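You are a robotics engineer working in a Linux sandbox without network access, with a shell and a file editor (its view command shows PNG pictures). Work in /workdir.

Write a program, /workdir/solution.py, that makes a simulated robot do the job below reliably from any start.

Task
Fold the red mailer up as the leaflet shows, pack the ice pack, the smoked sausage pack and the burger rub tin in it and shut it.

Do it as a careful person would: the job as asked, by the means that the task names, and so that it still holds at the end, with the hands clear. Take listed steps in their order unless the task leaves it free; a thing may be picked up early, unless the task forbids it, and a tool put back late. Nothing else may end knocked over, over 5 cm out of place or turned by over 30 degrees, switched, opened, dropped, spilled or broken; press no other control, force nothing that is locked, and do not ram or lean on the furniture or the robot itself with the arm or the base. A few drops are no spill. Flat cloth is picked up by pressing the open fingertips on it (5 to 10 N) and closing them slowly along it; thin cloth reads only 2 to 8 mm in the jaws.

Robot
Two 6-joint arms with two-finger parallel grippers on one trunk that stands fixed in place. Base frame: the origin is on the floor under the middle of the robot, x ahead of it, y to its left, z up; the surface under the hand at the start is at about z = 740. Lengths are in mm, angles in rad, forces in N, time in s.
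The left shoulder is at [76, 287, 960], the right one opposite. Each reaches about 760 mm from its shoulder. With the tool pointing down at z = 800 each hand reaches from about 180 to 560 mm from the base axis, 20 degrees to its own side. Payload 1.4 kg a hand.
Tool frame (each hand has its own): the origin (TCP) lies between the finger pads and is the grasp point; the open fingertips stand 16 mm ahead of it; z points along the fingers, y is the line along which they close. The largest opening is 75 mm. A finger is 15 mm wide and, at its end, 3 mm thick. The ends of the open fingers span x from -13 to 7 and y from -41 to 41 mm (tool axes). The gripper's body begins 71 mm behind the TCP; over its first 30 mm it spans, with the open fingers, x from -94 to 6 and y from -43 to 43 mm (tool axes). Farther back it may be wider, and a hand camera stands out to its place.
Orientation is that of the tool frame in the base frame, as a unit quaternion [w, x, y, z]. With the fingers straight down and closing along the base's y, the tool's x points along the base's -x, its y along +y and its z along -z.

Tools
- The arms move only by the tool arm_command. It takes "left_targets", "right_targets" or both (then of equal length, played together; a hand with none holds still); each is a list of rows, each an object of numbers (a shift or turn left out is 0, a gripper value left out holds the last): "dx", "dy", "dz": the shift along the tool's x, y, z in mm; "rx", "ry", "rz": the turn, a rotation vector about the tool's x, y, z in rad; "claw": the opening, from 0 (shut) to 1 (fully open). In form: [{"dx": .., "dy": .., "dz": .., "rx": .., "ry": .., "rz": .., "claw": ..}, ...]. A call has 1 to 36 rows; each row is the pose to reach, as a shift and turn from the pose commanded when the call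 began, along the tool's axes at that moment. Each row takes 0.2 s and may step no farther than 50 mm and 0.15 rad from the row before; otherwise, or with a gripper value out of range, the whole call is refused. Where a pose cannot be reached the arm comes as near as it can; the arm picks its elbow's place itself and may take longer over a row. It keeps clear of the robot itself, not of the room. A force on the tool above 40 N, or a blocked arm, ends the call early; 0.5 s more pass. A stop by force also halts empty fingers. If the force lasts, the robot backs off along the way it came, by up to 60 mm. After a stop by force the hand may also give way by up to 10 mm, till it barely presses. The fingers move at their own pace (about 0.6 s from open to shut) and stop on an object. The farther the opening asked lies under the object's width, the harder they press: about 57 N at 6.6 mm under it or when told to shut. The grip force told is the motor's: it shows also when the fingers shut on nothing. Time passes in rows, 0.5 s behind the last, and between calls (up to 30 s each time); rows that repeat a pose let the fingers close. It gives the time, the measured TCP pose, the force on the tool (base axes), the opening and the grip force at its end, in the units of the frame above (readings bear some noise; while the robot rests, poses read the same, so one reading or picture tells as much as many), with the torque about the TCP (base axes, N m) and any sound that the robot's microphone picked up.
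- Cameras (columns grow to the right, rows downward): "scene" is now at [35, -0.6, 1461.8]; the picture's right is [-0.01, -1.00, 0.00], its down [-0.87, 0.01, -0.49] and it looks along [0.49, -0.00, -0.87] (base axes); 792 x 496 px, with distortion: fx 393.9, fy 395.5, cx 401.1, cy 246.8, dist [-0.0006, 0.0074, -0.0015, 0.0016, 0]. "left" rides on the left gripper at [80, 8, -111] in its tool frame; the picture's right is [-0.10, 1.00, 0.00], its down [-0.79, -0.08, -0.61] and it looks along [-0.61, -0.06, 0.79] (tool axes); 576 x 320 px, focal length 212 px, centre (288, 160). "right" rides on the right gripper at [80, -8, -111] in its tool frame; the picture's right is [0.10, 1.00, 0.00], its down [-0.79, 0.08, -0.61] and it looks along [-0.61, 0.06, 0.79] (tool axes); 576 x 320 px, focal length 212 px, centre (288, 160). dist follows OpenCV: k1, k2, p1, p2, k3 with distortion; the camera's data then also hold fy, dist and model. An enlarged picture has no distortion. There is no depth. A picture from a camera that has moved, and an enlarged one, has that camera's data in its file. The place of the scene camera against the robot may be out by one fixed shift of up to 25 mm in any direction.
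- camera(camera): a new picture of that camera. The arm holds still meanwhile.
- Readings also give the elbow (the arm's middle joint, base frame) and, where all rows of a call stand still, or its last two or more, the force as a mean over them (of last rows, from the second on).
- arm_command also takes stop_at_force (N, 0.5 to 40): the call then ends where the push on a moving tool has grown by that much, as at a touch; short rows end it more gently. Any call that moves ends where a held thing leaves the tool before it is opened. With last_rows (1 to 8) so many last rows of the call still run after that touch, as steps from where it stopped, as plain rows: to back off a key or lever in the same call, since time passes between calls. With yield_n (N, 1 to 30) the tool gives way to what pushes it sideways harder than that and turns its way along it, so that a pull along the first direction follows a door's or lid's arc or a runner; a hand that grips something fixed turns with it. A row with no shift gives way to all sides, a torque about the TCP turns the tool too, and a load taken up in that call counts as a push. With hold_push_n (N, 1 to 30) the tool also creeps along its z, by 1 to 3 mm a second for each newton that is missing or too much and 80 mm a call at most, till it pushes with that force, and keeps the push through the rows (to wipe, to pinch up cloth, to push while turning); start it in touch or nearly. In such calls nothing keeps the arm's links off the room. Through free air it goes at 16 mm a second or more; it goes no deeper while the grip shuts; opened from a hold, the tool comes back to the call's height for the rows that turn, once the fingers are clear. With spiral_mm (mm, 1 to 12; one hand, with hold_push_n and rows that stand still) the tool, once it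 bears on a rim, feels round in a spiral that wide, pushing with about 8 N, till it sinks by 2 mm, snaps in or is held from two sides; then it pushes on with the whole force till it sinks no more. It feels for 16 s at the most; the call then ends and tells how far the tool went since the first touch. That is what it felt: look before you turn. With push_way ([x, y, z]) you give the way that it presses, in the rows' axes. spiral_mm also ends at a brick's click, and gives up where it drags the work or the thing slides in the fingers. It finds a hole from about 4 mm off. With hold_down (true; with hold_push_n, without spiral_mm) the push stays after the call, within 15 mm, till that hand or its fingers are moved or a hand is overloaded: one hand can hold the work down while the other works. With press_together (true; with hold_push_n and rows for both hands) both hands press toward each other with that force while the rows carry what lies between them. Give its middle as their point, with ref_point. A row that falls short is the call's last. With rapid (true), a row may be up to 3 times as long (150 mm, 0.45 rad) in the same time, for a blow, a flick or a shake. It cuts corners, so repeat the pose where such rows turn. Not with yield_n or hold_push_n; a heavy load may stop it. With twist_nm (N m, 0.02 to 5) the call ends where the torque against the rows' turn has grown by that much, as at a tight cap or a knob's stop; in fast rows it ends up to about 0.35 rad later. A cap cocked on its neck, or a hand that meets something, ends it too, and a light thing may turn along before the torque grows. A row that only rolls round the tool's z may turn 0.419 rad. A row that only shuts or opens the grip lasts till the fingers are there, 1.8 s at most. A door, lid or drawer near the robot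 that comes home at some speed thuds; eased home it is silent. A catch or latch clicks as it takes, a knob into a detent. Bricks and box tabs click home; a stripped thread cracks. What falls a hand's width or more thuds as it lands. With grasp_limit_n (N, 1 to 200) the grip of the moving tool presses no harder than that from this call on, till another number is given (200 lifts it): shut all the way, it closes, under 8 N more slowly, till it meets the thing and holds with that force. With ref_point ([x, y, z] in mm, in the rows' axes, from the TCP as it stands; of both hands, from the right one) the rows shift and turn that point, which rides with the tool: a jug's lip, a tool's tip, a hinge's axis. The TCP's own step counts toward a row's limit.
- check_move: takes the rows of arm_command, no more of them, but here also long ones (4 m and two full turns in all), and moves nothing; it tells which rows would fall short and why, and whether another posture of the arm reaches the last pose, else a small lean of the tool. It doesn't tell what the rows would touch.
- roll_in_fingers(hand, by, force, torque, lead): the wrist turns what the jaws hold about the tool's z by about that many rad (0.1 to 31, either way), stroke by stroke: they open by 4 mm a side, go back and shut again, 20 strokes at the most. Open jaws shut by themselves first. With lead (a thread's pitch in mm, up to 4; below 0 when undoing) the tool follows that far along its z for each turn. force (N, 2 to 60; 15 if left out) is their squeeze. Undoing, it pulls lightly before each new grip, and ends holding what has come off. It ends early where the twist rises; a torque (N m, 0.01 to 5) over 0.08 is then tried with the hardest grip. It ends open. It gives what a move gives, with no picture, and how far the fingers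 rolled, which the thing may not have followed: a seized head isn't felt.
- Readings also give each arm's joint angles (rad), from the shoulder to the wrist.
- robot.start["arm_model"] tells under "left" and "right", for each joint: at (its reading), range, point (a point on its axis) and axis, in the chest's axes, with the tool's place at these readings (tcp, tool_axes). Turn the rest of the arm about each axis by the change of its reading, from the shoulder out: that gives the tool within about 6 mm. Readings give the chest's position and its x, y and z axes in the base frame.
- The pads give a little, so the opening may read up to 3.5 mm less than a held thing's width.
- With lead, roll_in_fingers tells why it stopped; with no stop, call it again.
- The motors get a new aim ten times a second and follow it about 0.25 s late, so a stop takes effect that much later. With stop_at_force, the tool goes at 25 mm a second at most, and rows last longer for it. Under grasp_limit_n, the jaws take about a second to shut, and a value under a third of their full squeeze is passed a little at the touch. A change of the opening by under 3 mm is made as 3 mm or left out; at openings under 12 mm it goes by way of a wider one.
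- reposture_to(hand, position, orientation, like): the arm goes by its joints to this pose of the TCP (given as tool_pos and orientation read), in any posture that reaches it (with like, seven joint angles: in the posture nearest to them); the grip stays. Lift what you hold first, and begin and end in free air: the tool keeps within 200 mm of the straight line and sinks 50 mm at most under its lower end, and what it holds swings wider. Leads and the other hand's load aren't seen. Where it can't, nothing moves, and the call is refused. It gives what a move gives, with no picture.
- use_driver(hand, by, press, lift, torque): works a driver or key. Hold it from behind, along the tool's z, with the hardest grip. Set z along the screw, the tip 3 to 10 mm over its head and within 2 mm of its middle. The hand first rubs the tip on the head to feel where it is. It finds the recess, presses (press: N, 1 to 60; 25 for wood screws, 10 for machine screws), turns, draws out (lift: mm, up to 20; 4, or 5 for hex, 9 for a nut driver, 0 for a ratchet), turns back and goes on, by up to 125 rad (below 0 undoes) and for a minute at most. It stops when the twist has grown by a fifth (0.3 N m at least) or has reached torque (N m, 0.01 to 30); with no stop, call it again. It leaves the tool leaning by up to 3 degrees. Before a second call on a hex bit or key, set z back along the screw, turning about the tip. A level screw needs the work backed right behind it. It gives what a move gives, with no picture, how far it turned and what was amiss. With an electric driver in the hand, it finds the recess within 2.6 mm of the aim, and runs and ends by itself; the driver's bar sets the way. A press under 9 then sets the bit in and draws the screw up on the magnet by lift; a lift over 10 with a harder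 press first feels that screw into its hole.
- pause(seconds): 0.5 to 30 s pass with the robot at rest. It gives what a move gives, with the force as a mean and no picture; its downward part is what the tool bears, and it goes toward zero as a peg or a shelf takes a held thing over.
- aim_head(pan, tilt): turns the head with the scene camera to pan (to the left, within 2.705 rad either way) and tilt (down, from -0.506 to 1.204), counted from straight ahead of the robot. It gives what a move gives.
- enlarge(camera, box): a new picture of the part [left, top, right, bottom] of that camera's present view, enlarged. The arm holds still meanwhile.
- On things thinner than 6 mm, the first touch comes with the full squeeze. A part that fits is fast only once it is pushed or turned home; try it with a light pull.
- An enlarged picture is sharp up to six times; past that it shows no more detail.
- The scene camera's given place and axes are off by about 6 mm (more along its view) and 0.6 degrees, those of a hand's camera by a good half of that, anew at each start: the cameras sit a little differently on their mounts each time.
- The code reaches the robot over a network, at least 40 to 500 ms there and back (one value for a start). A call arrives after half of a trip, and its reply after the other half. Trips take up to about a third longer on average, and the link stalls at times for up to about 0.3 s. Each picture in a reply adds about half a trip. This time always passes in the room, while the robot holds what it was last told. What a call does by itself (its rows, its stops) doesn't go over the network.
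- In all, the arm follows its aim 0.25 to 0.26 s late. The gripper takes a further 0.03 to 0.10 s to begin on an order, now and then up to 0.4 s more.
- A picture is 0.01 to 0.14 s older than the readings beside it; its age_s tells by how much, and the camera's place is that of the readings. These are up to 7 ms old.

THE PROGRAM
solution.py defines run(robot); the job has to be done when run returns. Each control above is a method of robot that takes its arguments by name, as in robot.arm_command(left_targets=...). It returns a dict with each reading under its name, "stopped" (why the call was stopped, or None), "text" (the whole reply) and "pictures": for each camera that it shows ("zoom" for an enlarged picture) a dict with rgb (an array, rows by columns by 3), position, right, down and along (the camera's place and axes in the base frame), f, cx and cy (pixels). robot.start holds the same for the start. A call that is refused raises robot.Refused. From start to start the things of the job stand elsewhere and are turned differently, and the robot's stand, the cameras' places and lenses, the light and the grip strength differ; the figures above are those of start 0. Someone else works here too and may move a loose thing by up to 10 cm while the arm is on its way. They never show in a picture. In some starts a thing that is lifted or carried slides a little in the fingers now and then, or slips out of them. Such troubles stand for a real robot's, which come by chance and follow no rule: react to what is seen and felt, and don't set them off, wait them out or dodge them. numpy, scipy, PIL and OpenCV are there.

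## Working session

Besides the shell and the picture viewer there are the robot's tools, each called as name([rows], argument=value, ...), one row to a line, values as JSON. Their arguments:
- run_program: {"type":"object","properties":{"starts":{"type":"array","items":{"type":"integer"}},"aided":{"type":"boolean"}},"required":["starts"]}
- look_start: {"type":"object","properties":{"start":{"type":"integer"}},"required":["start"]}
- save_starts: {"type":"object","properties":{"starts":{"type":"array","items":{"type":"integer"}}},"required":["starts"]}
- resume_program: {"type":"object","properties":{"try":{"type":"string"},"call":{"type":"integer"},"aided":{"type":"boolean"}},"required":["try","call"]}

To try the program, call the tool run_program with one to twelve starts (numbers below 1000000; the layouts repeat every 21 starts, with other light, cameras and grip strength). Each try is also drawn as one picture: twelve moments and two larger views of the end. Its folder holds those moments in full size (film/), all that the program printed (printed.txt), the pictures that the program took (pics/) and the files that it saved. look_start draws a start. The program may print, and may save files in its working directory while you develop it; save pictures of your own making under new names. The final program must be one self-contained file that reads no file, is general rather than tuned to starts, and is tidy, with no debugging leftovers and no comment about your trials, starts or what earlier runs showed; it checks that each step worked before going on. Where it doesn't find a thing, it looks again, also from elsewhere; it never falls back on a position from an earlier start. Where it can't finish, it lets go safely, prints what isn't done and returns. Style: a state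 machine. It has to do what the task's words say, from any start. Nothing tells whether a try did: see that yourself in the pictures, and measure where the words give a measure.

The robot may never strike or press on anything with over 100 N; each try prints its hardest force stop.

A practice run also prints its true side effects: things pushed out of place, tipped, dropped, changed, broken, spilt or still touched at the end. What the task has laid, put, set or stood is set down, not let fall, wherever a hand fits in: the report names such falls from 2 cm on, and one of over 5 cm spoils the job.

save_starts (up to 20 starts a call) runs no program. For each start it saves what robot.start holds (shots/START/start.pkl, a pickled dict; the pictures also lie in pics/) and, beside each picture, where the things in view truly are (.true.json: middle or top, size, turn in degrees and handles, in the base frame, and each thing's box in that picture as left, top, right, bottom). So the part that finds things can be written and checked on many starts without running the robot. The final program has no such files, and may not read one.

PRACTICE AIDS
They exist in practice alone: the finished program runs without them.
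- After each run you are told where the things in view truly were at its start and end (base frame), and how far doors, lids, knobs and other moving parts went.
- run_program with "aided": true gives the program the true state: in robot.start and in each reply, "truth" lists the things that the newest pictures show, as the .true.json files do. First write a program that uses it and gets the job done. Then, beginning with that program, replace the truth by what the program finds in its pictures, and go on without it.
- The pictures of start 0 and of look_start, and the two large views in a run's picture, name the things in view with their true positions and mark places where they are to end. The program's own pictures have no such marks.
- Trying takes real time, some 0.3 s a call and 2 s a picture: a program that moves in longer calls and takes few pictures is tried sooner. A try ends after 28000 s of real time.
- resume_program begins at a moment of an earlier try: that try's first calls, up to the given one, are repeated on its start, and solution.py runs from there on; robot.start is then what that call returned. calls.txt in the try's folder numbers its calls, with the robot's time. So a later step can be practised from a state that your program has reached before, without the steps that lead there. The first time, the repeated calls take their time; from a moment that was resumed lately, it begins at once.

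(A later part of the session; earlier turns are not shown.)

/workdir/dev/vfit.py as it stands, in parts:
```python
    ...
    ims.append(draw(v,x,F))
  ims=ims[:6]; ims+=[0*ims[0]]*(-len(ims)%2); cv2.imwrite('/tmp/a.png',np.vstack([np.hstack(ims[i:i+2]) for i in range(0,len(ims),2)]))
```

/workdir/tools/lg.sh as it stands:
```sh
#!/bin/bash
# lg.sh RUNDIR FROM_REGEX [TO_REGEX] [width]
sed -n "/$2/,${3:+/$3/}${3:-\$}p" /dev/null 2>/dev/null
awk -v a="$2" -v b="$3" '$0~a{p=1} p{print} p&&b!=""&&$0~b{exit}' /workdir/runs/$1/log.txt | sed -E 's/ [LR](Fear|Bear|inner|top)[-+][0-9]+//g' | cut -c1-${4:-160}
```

run_program(starts=[27], aided=true)

```text
start 27: the program ran to its end; ended at 164 s after 156 calls; force stops 0; side effects: none; picture: runs/071_start27/film.png
truly, at the start (base frame, mm): red mailer middle [393.0, 57.0, 741.0], turned -93.0 degrees; ice pack middle [406.0, -319.0, 749.0], turned 164.0 degrees; red mailer inside top [397.0, 57.0, 743.0], turned -93.0 degrees; smoked sausage pack middle [303.0, 396.0, 749.0], turned 46.0 degrees; burger rub tin middle [539.0, -230.0, 749.0], turned 97.0 degrees; red mailer left outer wall middle [400.0, 199.0, 741.0], turned to 0.0 degrees (shut 90.0, open 0.0); red mailer left front ear middle [300.0, 196.0, 741.0], turned to -0.0 degrees (shut 90.0, open 0.0); red mailer left wall top middle [401.0, 237.0, 741.0], turned to 0.0 degrees (shut 90.0, open 0.0); red mailer left inner wall middle [403.0, 273.0, 741.0], turned to 0.0 degrees (shut 90.0, open 0.0); red mailer front wall middle [293.0, 61.0, 741.0], turned to 0.0 degrees (shut 90.0, open 0.0); red mailer left back ear middle [498.0, 187.0, 741.0], turned to 0.0 degrees (shut 90.0, open 0.0); red mailer back wall middle [494.0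, 52.0, 741.0], turned to -0.0 degrees (shut 90.0, open 0.0); red mailer left lid wing middle [599.0, 170.0, 741.0], turned to 0.0 degrees (shut 90.0, open 0.0); red mailer right front ear middle [288.0, -73.0, 741.0], turned to -0.0 degrees (shut 90.0, open 0.0); red mailer right outer wall middle [386.0, -86.0, 741.0], turned to 0.0 degrees (shut 90.0, open 0.0); red mailer lid middle [592.0, 48.0, 741.0], turned to -0.0 degrees (shut 90.0, open 0.0)
truly, at the end (base frame, mm): red mailer middle [393.0, 57.0, 741.0], turned -93.0 degrees; ice pack middle [397.0, -376.0, 749.0], turned 167.0 degrees; red mailer inside top [397.0, 57.0, 743.0], turned -93.0 degrees; smoked sausage pack middle [303.0, 396.0, 749.0], turned 46.0 degrees; burger rub tin middle [533.0, -307.0, 749.0], turned 24.0 degrees; red mailer left inner wall middle [403.0, 273.0, 741.0], turned to 0.0 degrees (shut 90.0, open 0.0); red mailer left wall top middle [401.0, 237.0, 741.0], turned to 0.0 degrees (shut 90.0, open 0.0); red mailer left front ear middle [300.0, 196.0, 741.0], turned to -0.0 degrees (shut 90.0, open 0.0); red mailer left outer wall middle [400.0, 199.0, 741.0], turned to 0.0 degrees (shut 90.0, open 0.0); red mailer right inner wall middle [383.0, -160.0, 741.0], turned to 0.0 degrees (shut 90.0, open 0.0); leaflet middle [689.0, 450.0, 873.0], turned -100.0 degrees
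truly, parts that move: red mailer left outer wall turns from 90 (shut) to 0 (open) degrees: 0 at the start, 0 to 0 on the way, 0 at the end; red mailer left front ear turns from 90 (shut) to 0 (open) degrees: -0 at the start, -0 to -0 on the way, -0 at the end; red mailer left wall top turns from 90 (shut) to 0 (open) degrees: 0 at the start, 0 to 0 on the way, 0 at the end; red mailer left inner wall turns from 90 (shut) to 0 (open) degrees: 0 at the start, 0 to 0 on the way, 0 at the end; red mailer front wall turns from 90 (shut) to 0 (open) degrees: 0 at the start, 0 to 0 on the way, 0 at the end; red mailer left back ear turns from 90 (shut) to 0 (open) degrees: 0 at the start, 0 to 0 on the way, 0 at the end; red mailer back wall turns from 90 (shut) to 0 (open) degrees: -0 at the start, -0 to -0 on the way, -0 at the end; red mailer left lid wing turns from 90 (shut) to 0 (open) degrees: 0 at the start, 0 to 0 on the way, 0 at the end
```

```bash
cd /workdir; tools/lg.sh 071_start27 "== survey" "== clear" 160; python3 tools/final.py; cp solution.py dev/final_v1.py
```

```text
== survey ok call 81 t98 cpu4
82 look d0.4,0.1,-0.0  ag1.00 | @392,52,1,-2 t0 ice@406,-323,9,164 t0 smo@301,391,9,46 t0 bur@539,-234,9,97 t0
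83 search ice 1.22 d-2,1,-1 @405,-323,163
84 search smo 1.16 d3,-0,0 @305,391,46
85 search bur 0.93 d-3,0,-1 @537,-234,96
89 r aside ice (array([ 400., -380.]), -13) at -88,581,243 err -1,-0,-0 F -2,-2,-2 w75/0 | 
94 search ice 1.16 d-2,2,-1 @405,-322,164
94 r over 0 [-0.  1.] at 5,368,64 err 0,-0,2 F -1,0,1 w75/0 | 
101 r picked at 32,373,7 err 0,-1,1 F 1,2,1 w55/16 | 
113 r placed at 27,431,7 err -2,-0,0 F -0,-0,3 w55/16 | ice@398,-380,9,167 t0
121 r aside bur (array([ 540., -340.]), -5) at -96,564,242 err 1,-1,-2 F -2,-3,-2 w75/0 | 
126 search bur 0.32  
126 r over 0 None at 163,307,66 err 1,2,4 F 1,0,1 w75/0 | 
130 search bur 0.96 d-3,0,0 @537,-234,98
130 r over 55 [0. 0.] at 109,313,60 err 1,-1,-2 F 4,-0,0 w75/0 | 
139 r picked at 159,277,10 err 1,0,4 F -1,1,1 w54/13 | 
  STOP 143  15 (right hand): LEFT
153 look d0.3,0.1,-0.0  ag1.00 | bur@533,-311,9,24 t0
154 search ice 1.22 d-1,2,-1 @397,-379,166
155 search smo 1.16 d3,-0,0 @305,391,46
156 search bur 0.94 d-2,-1,-0 @532,-312,24
== clear ok call 156 t162 cpu2
unused local coloured table_colour
2035 lines; long: []
```

run_program(starts=[20,42,43,44,45,46,47,48,49,50,51,52])

```text
start 20: the program ran to its end; ended at 1304 s after 927 calls; force stops 0; side effects: none; picture: runs/072_start20/film.png
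truly, at the start (base frame, mm): red mailer middle [412.0, 83.0, 741.0], turned -109.0 degrees; ice pack middle [504.0, -208.0, 749.0], turned -104.0 degrees; red mailer inside top [416.0, 82.0, 743.0], turned -109.0 degrees; smoked sausage pack middle [393.0, 419.0, 749.0], turned 49.0 degrees; burger rub tin middle [280.0, -268.0, 749.0], turned 26.0 degrees; red mailer front wall middle [317.0, 116.0, 741.0], turned to 0.0 degrees (shut 90.0, open 0.0); red mailer left front ear middle [363.0, 243.0, 741.0], turned to -0.0 degrees (shut 90.0, open 0.0); red mailer left outer wall middle [459.0, 217.0, 741.0], turned to 0.0 degrees (shut 90.0, open 0.0); red mailer left wall top middle [471.0, 253.0, 741.0], turned to 0.0 degrees (shut 90.0, open 0.0); red mailer left inner wall middle [484.0, 287.0, 741.0], turned to 0.0 degrees (shut 90.0, open 0.0); red mailer right front ear middle [274.0, -12.0, 741.0], turned to -0.0 degrees (shut 90.0, open 0.0); red mailer right inner wall middle [340.0, -121.0, 741.0], turned to 0.0 degrees (shut 90.0, open 0.0); red mailer right wall top middle [352.0, -87.0, 741.0], turned to 0.0 degrees (shut 90.0, open 0.0); red mailer back wall middle [507.0, 50.0, 741.0], turned to -0.0 degrees (shut 90.0, open 0.0); red mailer left back ear middle [550.0, 178.0, 741.0], turned to 0.0 degrees (shut 90.0, open 0.0); red mailer right outer wall middle [365.0, -51.0, 741.0], turned to 0.0 degrees (shut 90.0, open 0.0)
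truly, at the end (base frame, mm): red mailer middle [395.0, -6.0, 741.0], turned -95.0 degrees; smoked sausage pack middle [387.0, 0.0, 770.0], turned -92.0 degrees; leaflet middle [681.0, 495.0, 873.0], turned -82.0 degrees
truly, parts that move: red mailer front wall turns from 90 (shut) to 0 (open) degrees: 0 at the start, 0 to 113.2 on the way, 89.3 at the end; red mailer left front ear turns from 90 (shut) to 0 (open) degrees: -0 at the start, -0 to 166.2 on the way, 89.6 at the end; red mailer left outer wall turns from 90 (shut) to 0 (open) degrees: 0 at the start, 0 to 90.4 on the way, 89.6 at the end; red mailer left wall top turns from 90 (shut) to 0 (open) degrees: 0 at the start, -0.9 to 94.6 on the way, 93.3 at the end; red mailer left inner wall turns from 90 (shut) to 0 (open) degrees: 0 at the start, 0 to 138.9 on the way, 86.1 at the end; red mailer right front ear turns from 90 (shut) to 0 (open) degrees: -0 at the start, -0 to 172 on the way, 89.6 at the end; red mailer right inner wall turns from 90 (shut) to 0 (open) degrees: 0 at the start, 0 to 135.4 on the way, 88.5 at the end; red mailer right wall top turns from 90 (shut) to 0 (open) degrees: 0 at the start, -0.5 to 92.6 on the way, 90.9 at the end
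The mailer is folded, packed and shut.

start 42: the program ran to its end; ended at 929 s after 924 calls; force stops 0; side effects: none; picture: runs/072_start42/film.png
truly, at the start (base frame, mm): red mailer middle [389.0, 79.0, 741.0], turned -76.0 degrees; ice pack middle [465.0, -324.0, 749.0], turned -170.0 degrees; red mailer inside top [393.0, 80.0, 743.0], turned -76.0 degrees; smoked sausage pack middle [499.0, 406.0, 749.0], turned -25.0 degrees; burger rub tin middle [360.0, -222.0, 749.0], turned 131.0 degrees; red mailer right front ear middle [325.0, -76.0, 741.0], turned to -0.0 degrees (shut 90.0, open 0.0); red mailer left front ear middle [261.0, 186.0, 741.0], turned to -0.0 degrees (shut 90.0, open 0.0); red mailer right wall top middle [432.0, -96.0, 741.0], turned to 0.0 degrees (shut 90.0, open 0.0); red mailer right outer wall middle [424.0, -59.0, 741.0], turned to 0.0 degrees (shut 90.0, open 0.0); red mailer left outer wall middle [355.0, 217.0, 741.0], turned to 0.0 degrees (shut 90.0, open 0.0); red mailer right inner wall middle [441.0, -131.0, 741.0], turned to 0.0 degrees (shut 90.0, open 0.0); red mailer left wall top middle [346.0, 254.0, 741.0], turned to 0.0 degrees (shut 90.0, open 0.0); red mailer front wall middle [292.0, 55.0, 741.0], turned to 0.0 degrees (shut 90.0, open 0.0); red mailer left inner wall middle [337.0, 289.0, 741.0], turned to 0.0 degrees (shut 90.0, open 0.0); red mailer left back ear middle [453.0, 234.0, 741.0], turned to 0.0 degrees (shut 90.0, open 0.0); red mailer right back ear middle [518.0, -28.0, 741.0], turned to 0.0 degrees (shut 90.0, open 0.0)
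truly, at the end (base frame, mm): red mailer middle [397.0, -7.0, 741.0], turned -91.0 degrees; smoked sausage pack middle [389.0, 0.0, 770.0], turned -90.0 degrees
truly, parts that move: red mailer right front ear turns from 90 (shut) to 0 (open) degrees: -0 at the start, -0 to 172 on the way, 89.6 at the end; red mailer left front ear turns from 90 (shut) to 0 (open) degrees: -0 at the start, -0 to 171.6 on the way, 89.6 at the end; red mailer right wall top turns from 90 (shut) to 0 (open) degrees: 0 at the start, -0.7 to 90.5 on the way, 89.2 at the end; red mailer right outer wall turns from 90 (shut) to 0 (open) degrees: 0 at the start, 0 to 90.5 on the way, 89.6 at the end; red mailer left outer wall turns from 90 (shut) to 0 (open) degrees: 0 at the start, 0 to 90.4 on the way, 89.6 at the end; red mailer right inner wall turns from 90 (shut) to 0 (open) degrees: 0 at the start, 0 to 135 on the way, 90.2 at the end; red mailer left wall top turns from 90 (shut) to 0 (open) degrees: 0 at the start, -1 to 92.9 on the way, 91.7 at the end; red mailer front wall turns from 90 (shut) to 0 (open) degrees: 0 at the start, 0 to 114.2 on the way, 89.2 at the end
The mailer is folded, packed and shut.

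start 43: the program ran to its end; ended at 1399 s after 933 calls; force stops 1, the hardest at 45 N; side effects: none; picture: runs/072_start43/film.png
truly, at the start (base frame, mm): red mailer middle [455.0, -21.0, 741.0], turned -142.0 degrees; ice pack middle [525.0, -356.0, 749.0], turned 113.0 degrees; red mailer inside top [458.0, -24.0, 743.0], turned -142.0 degrees; smoked sausage pack middle [434.0, 336.0, 749.0], turned -175.0 degrees; burger rub tin middle [376.0, -396.0, 749.0], turned -42.0 degrees; red mailer front wall middle [394.0, 58.0, 741.0], turned to 0.0 degrees (shut 90.0, open 0.0); red mailer right front ear middle [288.0, -26.0, 741.0], turned to -0.0 degrees (shut 90.0, open 0.0); red mailer left front ear middle [501.0, 140.0, 741.0], turned to -0.0 degrees (shut 90.0, open 0.0); red mailer right outer wall middle [343.0, -109.0, 741.0], turned to 0.0 degrees (shut 90.0, open 0.0); red mailer right wall top middle [313.0, -131.0, 741.0], turned to 0.0 degrees (shut 90.0, open 0.0); red mailer left outer wall middle [568.0, 66.0, 741.0], turned to 0.0 degrees (shut 90.0, open 0.0); red mailer right inner wall middle [284.0, -154.0, 741.0], turned to 0.0 degrees (shut 90.0, open 0.0); red mailer left wall top middle [597.0, 89.0, 741.0], turned to 0.0 degrees (shut 90.0, open 0.0); red mailer back wall middle [517.0, -101.0, 741.0], turned to -0.0 degrees (shut 90.0, open 0.0); red mailer right back ear middle [410.0, -182.0, 741.0], turned to 0.0 degrees (shut 90.0, open 0.0); red mailer left inner wall middle [626.0, 112.0, 741.0], turned to 0.0 degrees (shut 90.0, open 0.0)
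truly, at the end (base frame, mm): red mailer middle [397.0, -1.0, 741.0], turned -93.0 degrees; smoked sausage pack middle [392.0, 7.0, 770.0], turned 88.0 degrees
truly, parts that move: red mailer front wall turns from 90 (shut) to 0 (open) degrees: 0 at the start, 0 to 113.9 on the way, 89.3 at the end; red mailer right front ear turns from 90 (shut) to 0 (open) degrees: -0 at the start, -0 to 164.4 on the way, 89.6 at the end; red mailer left front ear turns from 90 (shut) to 0 (open) degrees: -0 at the start, -0 to 168.5 on the way, 89.6 at the end; red mailer right outer wall turns from 90 (shut) to 0 (open) degrees: 0 at the start, 0 to 90.5 on the way, 89.6 at the end; red mailer right wall top turns from 90 (shut) to 0 (open) degrees: 0 at the start, -1 to 90.5 on the way, 88.9 at the end; red mailer left outer wall turns from 90 (shut) to 0 (open) degrees: 0 at the start, 0 to 90.4 on the way, 89.6 at the end; red mailer right inner wall turns from 90 (shut) to 0 (open) degrees: 0 at the start, 0 to 139 on the way, 90.5 at the end; red mailer left wall top turns from 90 (shut) to 0 (open) degrees: 0 at the start, -1.1 to 93.2 on the way, 92.9 at the end
The mailer is folded, packed and shut.

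start 44: the program ran to its end; ended at 1007 s after 939 calls; force stops 0; side effects: none; picture: runs/072_start44/film.png
truly, at the start (base frame, mm): red mailer middle [369.0, -1.0, 741.0], turned -90.0 degrees; ice pack middle [520.0, -239.0, 749.0], turned 18.0 degrees; red mailer inside top [373.0, -2.0, 743.0], turned -90.0 degrees; smoked sausage pack middle [484.0, 511.0, 749.0], turned -82.0 degrees; burger rub tin middle [242.0, -207.0, 749.0], turned -26.0 degrees; red mailer right front ear middle [269.0, -136.0, 741.0], turned to -0.0 degrees (shut 90.0, open 0.0); red mailer right outer wall middle [368.0, -144.0, 741.0], turned to 0.0 degrees (shut 90.0, open 0.0); red mailer right wall top middle [368.0, -181.0, 741.0], turned to 0.0 degrees (shut 90.0, open 0.0); red mailer right inner wall middle [367.0, -218.0, 741.0], turned to 0.0 degrees (shut 90.0, open 0.0); red mailer front wall middle [269.0, -1.0, 741.0], turned to 0.0 degrees (shut 90.0, open 0.0); red mailer left front ear middle [270.0, 134.0, 741.0], turned to -0.0 degrees (shut 90.0, open 0.0); red mailer right back ear middle [467.0, -137.0, 741.0], turned to 0.0 degrees (shut 90.0, open 0.0); red mailer left outer wall middle [370.0, 141.0, 741.0], turned to 0.0 degrees (shut 90.0, open 0.0); red mailer left wall top middle [370.0, 178.0, 741.0], turned to 0.0 degrees (shut 90.0, open 0.0); red mailer back wall middle [470.0, -2.0, 741.0], turned to -0.0 degrees (shut 90.0, open 0.0); red mailer left inner wall middle [370.0, 215.0, 741.0], turned to 0.0 degrees (shut 90.0, open 0.0)
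truly, at the end (base frame, mm): smoked sausage pack middle [388.0, 0.0, 770.0], turned 87.0 degrees
truly, parts that move: red mailer right front ear turns from 90 (shut) to 0 (open) degrees: -0 at the start, -0 to 170.2 on the way, 89.6 at the end; red mailer right outer wall turns from 90 (shut) to 0 (open) degrees: 0 at the start, 0 to 90.5 on the way, 89.6 at the end; red mailer right wall top turns from 90 (shut) to 0 (open) degrees: 0 at the start, -1 to 90.5 on the way, 89.3 at the end; red mailer right inner wall turns from 90 (shut) to 0 (open) degrees: 0 at the start, 0 to 135.7 on the way, 90 at the end; red mailer front wall turns from 90 (shut) to 0 (open) degrees: 0 at the start, 0 to 114.4 on the way, 89.3 at the end; red mailer left front ear turns from 90 (shut) to 0 (open) degrees: -0 at the start, -0 to 166.2 on the way, 89.6 at the end; red mailer right back ear turns from 90 (shut) to 0 (open) degrees: 0 at the start, 0 to 151.4 on the way, 89.6 at the end; red mailer left outer wall turns from 90 (shut) to 0 (open) degrees: 0 at the start, 0 to 90.4 on the way, 89.6 at the end
The mailer is folded, packed and shut.

start 45: the program ran to its end; ended at 1164 s after 947 calls; force stops 0; side effects: none; picture: runs/072_start45/film.png
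truly, at the start (base frame, mm): red mailer middle [285.0, -121.0, 741.0], turned -73.0 degrees; ice pack middle [461.0, -546.0, 749.0], turned 50.0 degrees; red mailer inside top [289.0, -120.0, 743.0], turned -73.0 degrees; smoked sausage pack middle [372.0, 247.0, 749.0], turned 142.0 degrees; burger rub tin middle [575.0, -335.0, 749.0], turned 138.0 degrees; red mailer left outer wall middle [243.0, 15.0, 741.0], turned to 0.0 degrees (shut 90.0, open 0.0); red mailer left wall top middle [231.0, 51.0, 741.0], turned to 0.0 degrees (shut 90.0, open 0.0); red mailer left back ear middle [339.0, 38.0, 741.0], turned to 0.0 degrees (shut 90.0, open 0.0); red mailer left inner wall middle [220.0, 86.0, 741.0], turned to 0.0 degrees (shut 90.0, open 0.0); red mailer right front ear middle [230.0, -279.0, 741.0], turned to -0.0 degrees (shut 90.0, open 0.0); red mailer left front ear middle [150.0, -21.0, 741.0], turned to -0.0 degrees (shut 90.0, open 0.0); red mailer back wall middle [381.0, -91.0, 741.0], turned to -0.0 degrees (shut 90.0, open 0.0); red mailer right outer wall middle [327.0, -257.0, 741.0], turned to 0.0 degrees (shut 90.0, open 0.0); red mailer right wall top middle [338.0, -293.0, 741.0], turned to 0.0 degrees (shut 90.0, open 0.0); red mailer right inner wall middle [349.0, -328.0, 741.0], turned to 0.0 degrees (shut 90.0, open 0.0); red mailer front wall middle [189.0, -151.0, 741.0], turned to 0.0 degrees (shut 90.0, open 0.0)
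truly, at the end (base frame, mm): red mailer middle [398.0, -2.0, 741.0], turned -95.0 degrees; smoked sausage pack middle [389.0, 6.0, 770.0], turned 87.0 degrees
truly, parts that move: red mailer left outer wall turns from 90 (shut) to 0 (open) degrees: 0 at the start, 0 to 90.4 on the way, 89.6 at the end; red mailer left wall top turns from 90 (shut) to 0 (open) degrees: 0 at the start, -1.1 to 91.2 on the way, 90.1 at the end; red mailer left back ear turns from 90 (shut) to 0 (open) degrees: 0 at the start, 0 to 159.2 on the way, 89.6 at the end; red mailer left inner wall turns from 90 (shut) to 0 (open) degrees: 0 at the start, 0 to 138.8 on the way, 89.3 at the end; red mailer right front ear turns from 90 (shut) to 0 (open) degrees: -0 at the start, -0 to 172 on the way, 89.6 at the end; red mailer left front ear turns from 90 (shut) to 0 (open) degrees: -0 at the start, -0 to 167.7 on the way, 89.6 at the end; red mailer back wall turns from 90 (shut) to 0 (open) degrees: -0 at the start, -0 to 114.3 on the way, 91.1 at the end; red mailer right outer wall turns from 90 (shut) to 0 (open) degrees: 0 at the start, -0.1 to 90.5 on the way, 89.6 at the end
The mailer is folded, packed and shut.

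start 46: the program ran to its end; ended at 938 s after 892 calls; force stops 0; side effects: none; picture: runs/072_start46/film.png
truly, at the start (base frame, mm): red mailer middle [381.0, 6.0, 741.0], turned -69.0 degrees; ice pack middle [626.0, -225.0, 749.0], turned 151.0 degrees; red mailer inside top [385.0, 7.0, 743.0], turned -69.0 degrees; smoked sausage pack middle [299.0, 380.0, 749.0], turned 117.0 degrees; burger rub tin middle [391.0, -455.0, 749.0], turned -142.0 degrees; red mailer right front ear middle [336.0, -155.0, 741.0], turned to -0.0 degrees (shut 90.0, open 0.0); red mailer right wall top middle [445.0, -162.0, 741.0], turned to 0.0 degrees (shut 90.0, open 0.0); red mailer left front ear middle [240.0, 97.0, 741.0], turned to -0.0 degrees (shut 90.0, open 0.0); red mailer right inner wall middle [458.0, -196.0, 741.0], turned to 0.0 degrees (shut 90.0, open 0.0); red mailer right outer wall middle [432.0, -127.0, 741.0], turned to 0.0 degrees (shut 90.0, open 0.0); red mailer left outer wall middle [330.0, 139.0, 741.0], turned to 0.0 degrees (shut 90.0, open 0.0); red mailer front wall middle [287.0, -30.0, 741.0], turned to 0.0 degrees (shut 90.0, open 0.0); red mailer left wall top middle [317.0, 174.0, 741.0], turned to 0.0 degrees (shut 90.0, open 0.0); red mailer left inner wall middle [304.0, 209.0, 741.0], turned to 0.0 degrees (shut 90.0, open 0.0); red mailer right back ear middle [522.0, -85.0, 741.0], turned to 0.0 degrees (shut 90.0, open 0.0); red mailer left back ear middle [426.0, 168.0, 741.0], turned to 0.0 degrees (shut 90.0, open 0.0)
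truly, at the end (base frame, mm): red mailer middle [398.0, -8.0, 741.0], turned -95.0 degrees; smoked sausage pack middle [391.0, -6.0, 770.0], turned 85.0 degrees
truly, parts that move: red mailer right front ear turns from 90 (shut) to 0 (open) degrees: -0 at the start, -0 to 170.9 on the way, 89.6 at the end; red mailer right wall top turns from 90 (shut) to 0 (open) degrees: 0 at the start, -0.4 to 91.1 on the way, 89.7 at the end; red mailer left front ear turns from 90 (shut) to 0 (open) degrees: -0 at the start, -0 to 170.7 on the way, 89.6 at the end; red mailer right inner wall turns from 90 (shut) to 0 (open) degrees: 0 at the start, 0 to 137.7 on the way, 89.7 at the end; red mailer right outer wall turns from 90 (shut) to 0 (open) degrees: 0 at the start, 0 to 90.6 on the way, 89.6 at the end; red mailer left outer wall turns from 90 (shut) to 0 (open) degrees: 0 at the start, 0 to 90.4 on the way, 89.6 at the end; red mailer front wall turns from 90 (shut) to 0 (open) degrees: 0 at the start, 0 to 113.8 on the way, 89.2 at the end; red mailer left wall top turns from 90 (shut) to 0 (open) degrees: 0 at the start, -0.6 to 94.6 on the way, 93.4 at the end
The mailer is folded, packed and shut.

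start 47: the program ran to its end; ended at 1205 s after 962 calls; force stops 0; side effects: none; picture: runs/072_start47/film.png
truly, at the start (base frame, mm): red mailer middle [392.0, 21.0, 741.0], turned -81.0 degrees; ice pack middle [523.0, -243.0, 749.0], turned 84.0 degrees; red mailer inside top [396.0, 22.0, 743.0], turned -81.0 degrees; smoked sausage pack middle [309.0, 390.0, 749.0], turned 0.0 degrees; burger rub tin middle [394.0, -354.0, 749.0], turned -58.0 degrees; red mailer right front ear middle [317.0, -128.0, 741.0], turned to -0.0 degrees (shut 90.0, open 0.0); red mailer right inner wall middle [428.0, -192.0, 741.0], turned to 0.0 degrees (shut 90.0, open 0.0); red mailer right wall top middle [422.0, -156.0, 741.0], turned to 0.0 degrees (shut 90.0, open 0.0); red mailer right outer wall middle [416.0, -119.0, 741.0], turned to 0.0 degrees (shut 90.0, open 0.0); red mailer left front ear middle [272.0, 138.0, 741.0], turned to -0.0 degrees (shut 90.0, open 0.0); red mailer left outer wall middle [369.0, 162.0, 741.0], turned to 0.0 degrees (shut 90.0, open 0.0); red mailer left wall top middle [363.0, 199.0, 741.0], turned to 0.0 degrees (shut 90.0, open 0.0); red mailer right back ear middle [513.0, -96.0, 741.0], turned to 0.0 degrees (shut 90.0, open 0.0); red mailer left inner wall middle [357.0, 235.0, 741.0], turned to 0.0 degrees (shut 90.0, open 0.0); red mailer front wall middle [293.0, 5.0, 741.0], turned to 0.0 degrees (shut 90.0, open 0.0); red mailer left back ear middle [468.0, 171.0, 741.0], turned to 0.0 degrees (shut 90.0, open 0.0)
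truly, at the end (base frame, mm): red mailer middle [400.0, -3.0, 741.0], turned -95.0 degrees; smoked sausage pack middle [396.0, 7.0, 770.0], turned -93.0 degrees
truly, parts that move: red mailer right front ear turns from 90 (shut) to 0 (open) degrees: -0 at the start, -0 to 172 on the way, 89.6 at the end; red mailer right inner wall turns from 90 (shut) to 0 (open) degrees: 0 at the start, 0 to 138.7 on the way, 88.9 at the end; red mailer right wall top turns from 90 (shut) to 0 (open) degrees: 0 at the start, -0.6 to 92 on the way, 90.5 at the end; red mailer right outer wall turns from 90 (shut) to 0 (open) degrees: 0 at the start, -0.2 to 90.6 on the way, 89.6 at the end; red mailer left front ear turns from 90 (shut) to 0 (open) degrees: -0 at the start, -0 to 167.3 on the way, 89.6 at the end; red mailer left outer wall turns from 90 (shut) to 0 (open) degrees: 0 at the start, 0 to 90.4 on the way, 89.6 at the end; red mailer left wall top turns from 90 (shut) to 0 (open) degrees: 0 at the start, -0.8 to 94.4 on the way, 93.1 at the end; red mailer right back ear turns from 90 (shut) to 0 (open) degrees: 0 at the start, 0 to 152.3 on the way, 89.6 at the end
The mailer is folded, packed and shut.

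start 48: the program ran to its end; ended at 1380 s after 942 calls; force stops 0; side effects: none; picture: runs/072_start48/film.png
truly, at the start (base frame, mm): red mailer middle [393.0, 57.0, 741.0], turned -93.0 degrees; ice pack middle [406.0, -319.0, 749.0], turned 164.0 degrees; red mailer inside top [397.0, 57.0, 743.0], turned -93.0 degrees; smoked sausage pack middle [303.0, 396.0, 749.0], turned 46.0 degrees; burger rub tin middle [539.0, -230.0, 749.0], turned 97.0 degrees; red mailer left outer wall middle [400.0, 199.0, 741.0], turned to 0.0 degrees (shut 90.0, open 0.0); red mailer left wall top middle [401.0, 237.0, 741.0], turned to 0.0 degrees (shut 90.0, open 0.0); red mailer right front ear middle [288.0, -73.0, 741.0], turned to -0.0 degrees (shut 90.0, open 0.0); red mailer left inner wall middle [403.0, 273.0, 741.0], turned to 0.0 degrees (shut 90.0, open 0.0); red mailer right wall top middle [385.0, -123.0, 741.0], turned to 0.0 degrees (shut 90.0, open 0.0); red mailer right inner wall middle [383.0, -160.0, 741.0], turned to 0.0 degrees (shut 90.0, open 0.0); red mailer left front ear middle [300.0, 196.0, 741.0], turned to -0.0 degrees (shut 90.0, open 0.0); red mailer right outer wall middle [386.0, -86.0, 741.0], turned to 0.0 degrees (shut 90.0, open 0.0); red mailer left back ear middle [498.0, 187.0, 741.0], turned to 0.0 degrees (shut 90.0, open 0.0); red mailer front wall middle [293.0, 61.0, 741.0], turned to 0.0 degrees (shut 90.0, open 0.0); red mailer right back ear middle [486.0, -83.0, 741.0], turned to 0.0 degrees (shut 90.0, open 0.0)
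truly, at the end (base frame, mm): red mailer middle [396.0, 2.0, 741.0], turned -95.0 degrees; smoked sausage pack middle [389.0, 7.0, 770.0], turned -94.0 degrees
truly, parts that move: red mailer left outer wall turns from 90 (shut) to 0 (open) degrees: 0 at the start, 0 to 90.4 on the way, 89.7 at the end; red mailer left wall top turns from 90 (shut) to 0 (open) degrees: 0 at the start, -0.9 to 80.6 on the way, 80.2 at the end; red mailer right front ear turns from 90 (shut) to 0 (open) degrees: -0 at the start, -0 to 172 on the way, 89.6 at the end; red mailer left inner wall turns from 90 (shut) to 0 (open) degrees: 0 at the start, 0 to 138 on the way, 99 at the end; red mailer right wall top turns from 90 (shut) to 0 (open) degrees: 0 at the start, -0.6 to 94.3 on the way, 91.8 at the end; red mailer right inner wall turns from 90 (shut) to 0 (open) degrees: 0 at the start, 0 to 138.9 on the way, 87.6 at the end; red mailer left front ear turns from 90 (shut) to 0 (open) degrees: -0 at the start, -0 to 168.3 on the way, 89.6 at the end; red mailer right outer wall turns from 90 (shut) to 0 (open) degrees: 0 at the start, 0 to 90.5 on the way, 89.6 at the end
The mailer is folded, packed and shut.

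start 49: the program ran to its end; ended at 1246 s after 907 calls; force stops 1, the hardest at 40 N; side effects: none; picture: runs/072_start49/film.png
truly, at the start (base frame, mm): red mailer middle [395.0, 51.0, 741.0], turned -86.0 degrees; ice pack middle [435.0, -265.0, 749.0], turned 174.0 degrees; red mailer inside top [399.0, 51.0, 743.0], turned -86.0 degrees; smoked sausage pack middle [345.0, 481.0, 749.0], turned 136.0 degrees; burger rub tin middle [295.0, -374.0, 749.0], turned 124.0 degrees; red mailer left outer wall middle [385.0, 193.0, 741.0], turned to 0.0 degrees (shut 90.0, open 0.0); red mailer left wall top middle [382.0, 231.0, 741.0], turned to 0.0 degrees (shut 90.0, open 0.0); red mailer left front ear middle [286.0, 179.0, 741.0], turned to -0.0 degrees (shut 90.0, open 0.0); red mailer left inner wall middle [379.0, 267.0, 741.0], turned to 0.0 degrees (shut 90.0, open 0.0); red mailer left back ear middle [484.0, 193.0, 741.0], turned to 0.0 degrees (shut 90.0, open 0.0); red mailer front wall middle [295.0, 44.0, 741.0], turned to 0.0 degrees (shut 90.0, open 0.0); red mailer right front ear middle [305.0, -90.0, 741.0], turned to -0.0 degrees (shut 90.0, open 0.0); red mailer back wall middle [495.0, 58.0, 741.0], turned to -0.0 degrees (shut 90.0, open 0.0); red mailer right inner wall middle [410.0, -165.0, 741.0], turned to 0.0 degrees (shut 90.0, open 0.0); red mailer right wall top middle [407.0, -128.0, 741.0], turned to 0.0 degrees (shut 90.0, open 0.0); red mailer right outer wall middle [405.0, -91.0, 741.0], turned to 0.0 degrees (shut 90.0, open 0.0)
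truly, at the end (base frame, mm): red mailer middle [403.0, -4.0, 741.0], turned -96.0 degrees; smoked sausage pack middle [394.0, -9.0, 770.0], turned 86.0 degrees; burger rub tin middle [387.0, -16.0, 788.0], turned -94.0 degrees; leaflet middle [620.0, 483.0, 873.0], turned -107.0 degrees
truly, parts that move: red mailer left outer wall turns from 90 (shut) to 0 (open) degrees: 0 at the start, 0 to 90.4 on the way, 89.6 at the end; red mailer left wall top turns from 90 (shut) to 0 (open) degrees: 0 at the start, -0.6 to 93.1 on the way, 91.9 at the end; red mailer left front ear turns from 90 (shut) to 0 (open) degrees: -0 at the start, -0 to 172 on the way, 89.6 at the end; red mailer left inner wall turns from 90 (shut) to 0 (open) degrees: 0 at the start, 0 to 139.1 on the way, 87.5 at the end; red mailer left back ear turns from 90 (shut) to 0 (open) degrees: 0 at the start, 0 to 159.6 on the way, 89.6 at the end; red mailer front wall turns from 90 (shut) to 0 (open) degrees: 0 at the start, 0 to 114.2 on the way, 89.3 at the end; red mailer right front ear turns from 90 (shut) to 0 (open) degrees: -0 at the start, -0 to 170.3 on the way, 89.6 at the end; red mailer back wall turns from 90 (shut) to 0 (open) degrees: -0 at the start, -0 to 113.8 on the way, 91.1 at the end
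The mailer is folded, packed and shut.

start 50: the program ran to its end; ended at 1185 s after 948 calls; force stops 1, the hardest at 43 N; side effects: none; picture: runs/072_start50/film.png
truly, at the start (base frame, mm): red mailer middle [308.0, 8.0, 741.0], turned -82.0 degrees; ice pack middle [498.0, -438.0, 749.0], turned 142.0 degrees; red mailer inside top [312.0, 8.0, 743.0], turned -82.0 degrees; smoked sausage pack middle [370.0, 338.0, 749.0], turned 155.0 degrees; burger rub tin middle [463.0, -264.0, 749.0], turned -174.0 degrees; red mailer front wall middle [208.0, -5.0, 741.0], turned to 0.0 degrees (shut 90.0, open 0.0); red mailer left outer wall middle [289.0, 149.0, 741.0], turned to 0.0 degrees (shut 90.0, open 0.0); red mailer left front ear middle [192.0, 129.0, 741.0], turned to -0.0 degrees (shut 90.0, open 0.0); red mailer right wall top middle [331.0, -170.0, 741.0], turned to 0.0 degrees (shut 90.0, open 0.0); red mailer right outer wall middle [326.0, -133.0, 741.0], turned to 0.0 degrees (shut 90.0, open 0.0); red mailer left wall top middle [284.0, 186.0, 741.0], turned to 0.0 degrees (shut 90.0, open 0.0); red mailer right inner wall middle [336.0, -207.0, 741.0], turned to 0.0 degrees (shut 90.0, open 0.0); red mailer right front ear middle [227.0, -139.0, 741.0], turned to -0.0 degrees (shut 90.0, open 0.0); red mailer back wall middle [408.0, 21.0, 741.0], turned to -0.0 degrees (shut 90.0, open 0.0); red mailer left back ear middle [388.0, 155.0, 741.0], turned to 0.0 degrees (shut 90.0, open 0.0); red mailer left inner wall middle [279.0, 223.0, 741.0], turned to 0.0 degrees (shut 90.0, open 0.0)
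truly, at the end (base frame, mm): red mailer middle [399.0, 0.0, 741.0], turned -94.0 degrees; smoked sausage pack middle [390.0, 11.0, 770.0], turned 88.0 degrees
truly, parts that move: red mailer front wall turns from 90 (shut) to 0 (open) degrees: 0 at the start, 0 to 113.6 on the way, 89.3 at the end; red mailer left outer wall turns from 90 (shut) to 0 (open) degrees: 0 at the start, 0 to 90.4 on the way, 89.6 at the end; red mailer left front ear turns from 90 (shut) to 0 (open) degrees: -0 at the start, -0 to 166.9 on the way, 89.6 at the end; red mailer right wall top turns from 90 (shut) to 0 (open) degrees: 0 at the start, -1 to 90.3 on the way, 88.4 at the end; red mailer right outer wall turns from 90 (shut) to 0 (open) degrees: 0 at the start, -0.1 to 90.4 on the way, 89.6 at the end; red mailer left wall top turns from 90 (shut) to 0 (open) degrees: 0 at the start, -0.7 to 94.5 on the way, 93.2 at the end; red mailer right inner wall turns from 90 (shut) to 0 (open) degrees: 0 at the start, 0 to 140.1 on the way, 91 at the end; red mailer right front ear turns from 90 (shut) to 0 (open) degrees: -0 at the start, -0 to 168.7 on the way, 89.6 at the end
The mailer is folded, packed and shut.

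start 51: the program ran to its end; ended at 1018 s after 922 calls; force stops 0; side effects: none; picture: runs/072_start51/film.png
truly, at the start (base frame, mm): red mailer middle [401.0, -52.0, 741.0], turned -78.0 degrees; ice pack middle [543.0, -312.0, 749.0], turned 66.0 degrees; red mailer inside top [405.0, -52.0, 743.0], turned -78.0 degrees; smoked sausage pack middle [549.0, 313.0, 749.0], turned 5.0 degrees; burger rub tin middle [308.0, -454.0, 749.0], turned 105.0 degrees; red mailer right front ear middle [331.0, -205.0, 741.0], turned to -0.0 degrees (shut 90.0, open 0.0); red mailer right wall top middle [437.0, -229.0, 741.0], turned to 0.0 degrees (shut 90.0, open 0.0); red mailer right outer wall middle [430.0, -192.0, 741.0], turned to 0.0 degrees (shut 90.0, open 0.0); red mailer right inner wall middle [445.0, -265.0, 741.0], turned to 0.0 degrees (shut 90.0, open 0.0); red mailer front wall middle [303.0, -73.0, 741.0], turned to 0.0 degrees (shut 90.0, open 0.0); red mailer right back ear middle [526.0, -165.0, 741.0], turned to 0.0 degrees (shut 90.0, open 0.0); red mailer left inner wall middle [358.0, 160.0, 741.0], turned to 0.0 degrees (shut 90.0, open 0.0); red mailer left wall top middle [365.0, 124.0, 741.0], turned to 0.0 degrees (shut 90.0, open 0.0); red mailer back wall middle [500.0, -32.0, 741.0], turned to -0.0 degrees (shut 90.0, open 0.0); red mailer left front ear middle [277.0, 60.0, 741.0], turned to -0.0 degrees (shut 90.0, open 0.0); red mailer left outer wall middle [373.0, 87.0, 741.0], turned to 0.0 degrees (shut 90.0, open 0.0)
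truly, at the end (base frame, mm): red mailer middle [390.0, -1.0, 741.0], turned -96.0 degrees; smoked sausage pack middle [380.0, 3.0, 770.0], turned -93.0 degrees
truly, parts that move: red mailer right front ear turns from 90 (shut) to 0 (open) degrees: -0 at the start, -0 to 172 on the way, 89.6 at the end; red mailer right wall top turns from 90 (shut) to 0 (open) degrees: 0 at the start, -0.7 to 92.1 on the way, 90.1 at the end; red mailer right outer wall turns from 90 (shut) to 0 (open) degrees: 0 at the start, -0.3 to 90.6 on the way, 89.6 at the end; red mailer right inner wall turns from 90 (shut) to 0 (open) degrees: 0 at the start, 0 to 136.9 on the way, 89.3 at the end; red mailer front wall turns from 90 (shut) to 0 (open) degrees: 0 at the start, 0 to 113.4 on the way, 89.2 at the end; red mailer right back ear turns from 90 (shut) to 0 (open) degrees: 0 at the start, -0.9 to 155.5 on the way, 89.6 at the end; red mailer left inner wall turns from 90 (shut) to 0 (open) degrees: 0 at the start, 0 to 137.9 on the way, 86 at the end; red mailer left wall top turns from 90 (shut) to 0 (open) degrees: 0 at the start, -0.7 to 94.7 on the way, 93.4 at the end
The mailer is folded, packed and shut.

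start 52: the program ran to its end; ended at 994 s after 949 calls; force stops 1, the hardest at 40 N; side effects: none; picture: runs/072_start52/film.png
truly, at the start (base frame, mm): red mailer middle [329.0, -82.0, 741.0], turned -89.0 degrees; ice pack middle [650.0, -300.0, 749.0], turned 130.0 degrees; red mailer inside top [333.0, -81.0, 743.0], turned -89.0 degrees; smoked sausage pack middle [461.0, 356.0, 749.0], turned 138.0 degrees; burger rub tin middle [326.0, -415.0, 749.0], turned -67.0 degrees; red mailer left outer wall middle [326.0, 61.0, 741.0], turned to 0.0 degrees (shut 90.0, open 0.0); red mailer right outer wall middle [331.0, -224.0, 741.0], turned to 0.0 degrees (shut 90.0, open 0.0); red mailer left wall top middle [326.0, 98.0, 741.0], turned to 0.0 degrees (shut 90.0, open 0.0); red mailer right wall top middle [332.0, -261.0, 741.0], turned to 0.0 degrees (shut 90.0, open 0.0); red mailer right inner wall middle [332.0, -298.0, 741.0], turned to 0.0 degrees (shut 90.0, open 0.0); red mailer left inner wall middle [325.0, 135.0, 741.0], turned to 0.0 degrees (shut 90.0, open 0.0); red mailer right back ear middle [430.0, -215.0, 741.0], turned to 0.0 degrees (shut 90.0, open 0.0); red mailer left back ear middle [426.0, 55.0, 741.0], turned to 0.0 degrees (shut 90.0, open 0.0); red mailer left front ear middle [227.0, 52.0, 741.0], turned to -0.0 degrees (shut 90.0, open 0.0); red mailer right front ear middle [232.0, -218.0, 741.0], turned to -0.0 degrees (shut 90.0, open 0.0); red mailer back wall middle [429.0, -80.0, 741.0], turned to -0.0 degrees (shut 90.0, open 0.0)
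truly, at the end (base frame, mm): red mailer middle [401.0, 2.0, 741.0], turned -96.0 degrees; smoked sausage pack middle [396.0, 6.0, 770.0], turned 85.0 degrees
truly, parts that move: red mailer left outer wall turns from 90 (shut) to 0 (open) degrees: 0 at the start, 0 to 90.4 on the way, 89.6 at the end; red mailer right outer wall turns from 90 (shut) to 0 (open) degrees: 0 at the start, 0 to 90.5 on the way, 89.6 at the end; red mailer left wall top turns from 90 (shut) to 0 (open) degrees: 0 at the start, -0.9 to 93.3 on the way, 92.6 at the end; red mailer right wall top turns from 90 (shut) to 0 (open) degrees: 0 at the start, -0.7 to 92.4 on the way, 90.9 at the end; red mailer right inner wall turns from 90 (shut) to 0 (open) degrees: 0 at the start, 0 to 134.2 on the way, 88.5 at the end; red mailer left inner wall turns from 90 (shut) to 0 (open) degrees: 0 at the start, 0 to 138.5 on the way, 86.8 at the end; red mailer right back ear turns from 90 (shut) to 0 (open) degrees: 0 at the start, 0 to 153.2 on the way, 89.6 at the end; red mailer left back ear turns from 90 (shut) to 0 (open) degrees: 0 at the start, 0 to 159.7 on the way, 89.6 at the end
The mailer is folded, packed and shut.
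```

```bash
cd /workdir
ls runs/072_start48 runs/072_start48/film; ls runs/072_start48/pics | tail -8; for s in 43 49 50 52; do echo == $s; grep -n -i -B2 -A1 "force on the tool\|blocked" runs/072_start$s/calls.txt | cut -c1-260; done; tail -3 runs/072_start48/calls.txt | cut -c1-300
```

```text
runs/072_start48:
calls.txt
film
film.png
pics
printed.txt
solution.py

runs/072_start48/film:
00_0s.png
01_41s.png
02_117s.png
03_147s.png
04_214s.png
05_379s.png
06_471s.png
07_646s.png
08_800s.png
09_944s.png
10_1285s.png
11_1380s.png
954_zoom.json
954_zoom.png
973_zoom.json
973_zoom.png
998_zoom.json
998_zoom.png
999_right.json
999_right.png
== 43
== 49
== 50
== 52
940 1375.5 s camera
941 1376.3 s check_move
942 1379.9 s arm_command
```

View /workdir/runs/072_start49/film.png

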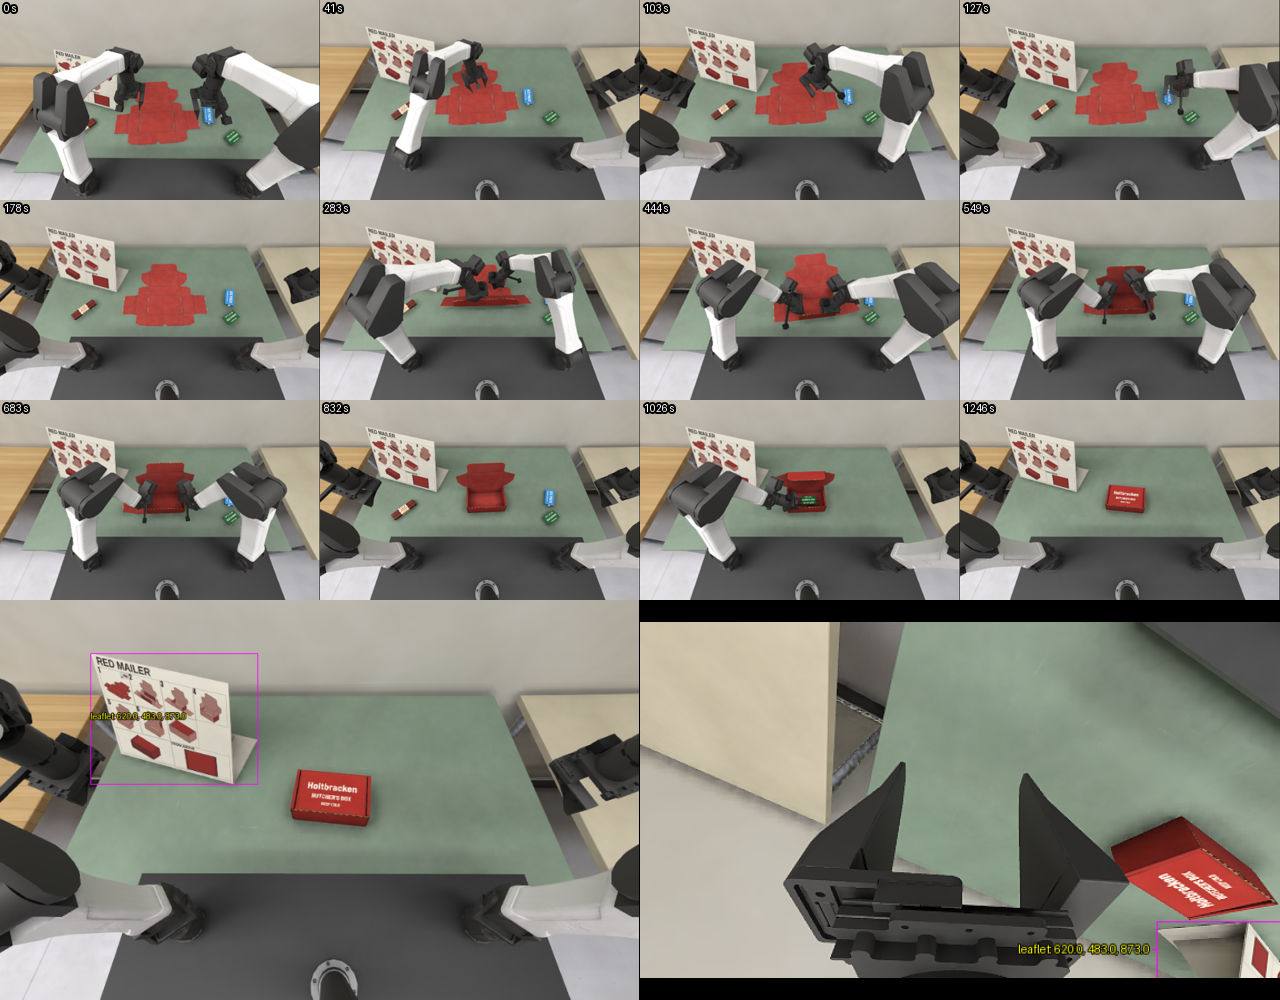

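```bash
cd /workdir; cat > tools/ends.py <<'E'
import sys,glob,cv2,numpy as np,os,re
tiles=[]
for d in sorted(glob.glob('/workdir/runs/%s_start*'%sys.argv[1]),key=lambda d:int(d.split('start')[1])):
    ps=sorted(glob.glob(d+'/pics/*.png'),key=lambda f:int(os.path.basename(f).split('_')[0]))
    side=cv2.imread([p for p in ps if p.endswith('_right.png')][-1])
    end=cv2.imread(sorted(glob.glob(d+'/film/*.png'))[-1]); h,w=end.shape[:2]
    end=cv2.resize(end[int(h*.35):int(h*.65),int(w*.39):int(w*.63)],(300,240),interpolation=cv2.INTER_CUBIC)
    side=cv2.resize(side,(432,240),interpolation=cv2.INTER_AREA)
    t=np.hstack([side,end]); cv2.putText(t,d.split('start')[1],(4,20),0,.7,(0,255,255),2); tiles.append(t)
while len(tiles)%2: tiles.append(tiles[0]*0)
cv2.imwrite('/tmp/a.png',np.vstack([np.hstack(tiles[i:i+2]) for i in range(0,len(tiles),2)]))
E
python3 tools/ends.py 072; for s in 43 49 50 52; do echo == $s; grep -n -B3 -A3 reposture runs/072_start$s/calls.txt | grep reposture | awk '{print $1}' | cut -d: -f1 | tr '\n' ' '; echo; done; head -5 runs/072_start43/calls.txt; grep -i stop runs/072_start43/calls.txt | head
```

```text
== 43
493 494 502 503 596 597 612 613 
== 49
152 153 447 448 453 454 461 462 469 470 555 556 562 563 574 575 584 585 
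== 50
473 474 482 483 496 497 589 590 596 597 607 608 618 619 
== 52
445 446 460 461 466 467 477 478 558 559 565 566 577 578 587 588 
1 0.3 s check_move
2 3.4 s arm_command
3 4.0 s check_move
4 5.8 s arm_command
5 7.4 s aim_head
```

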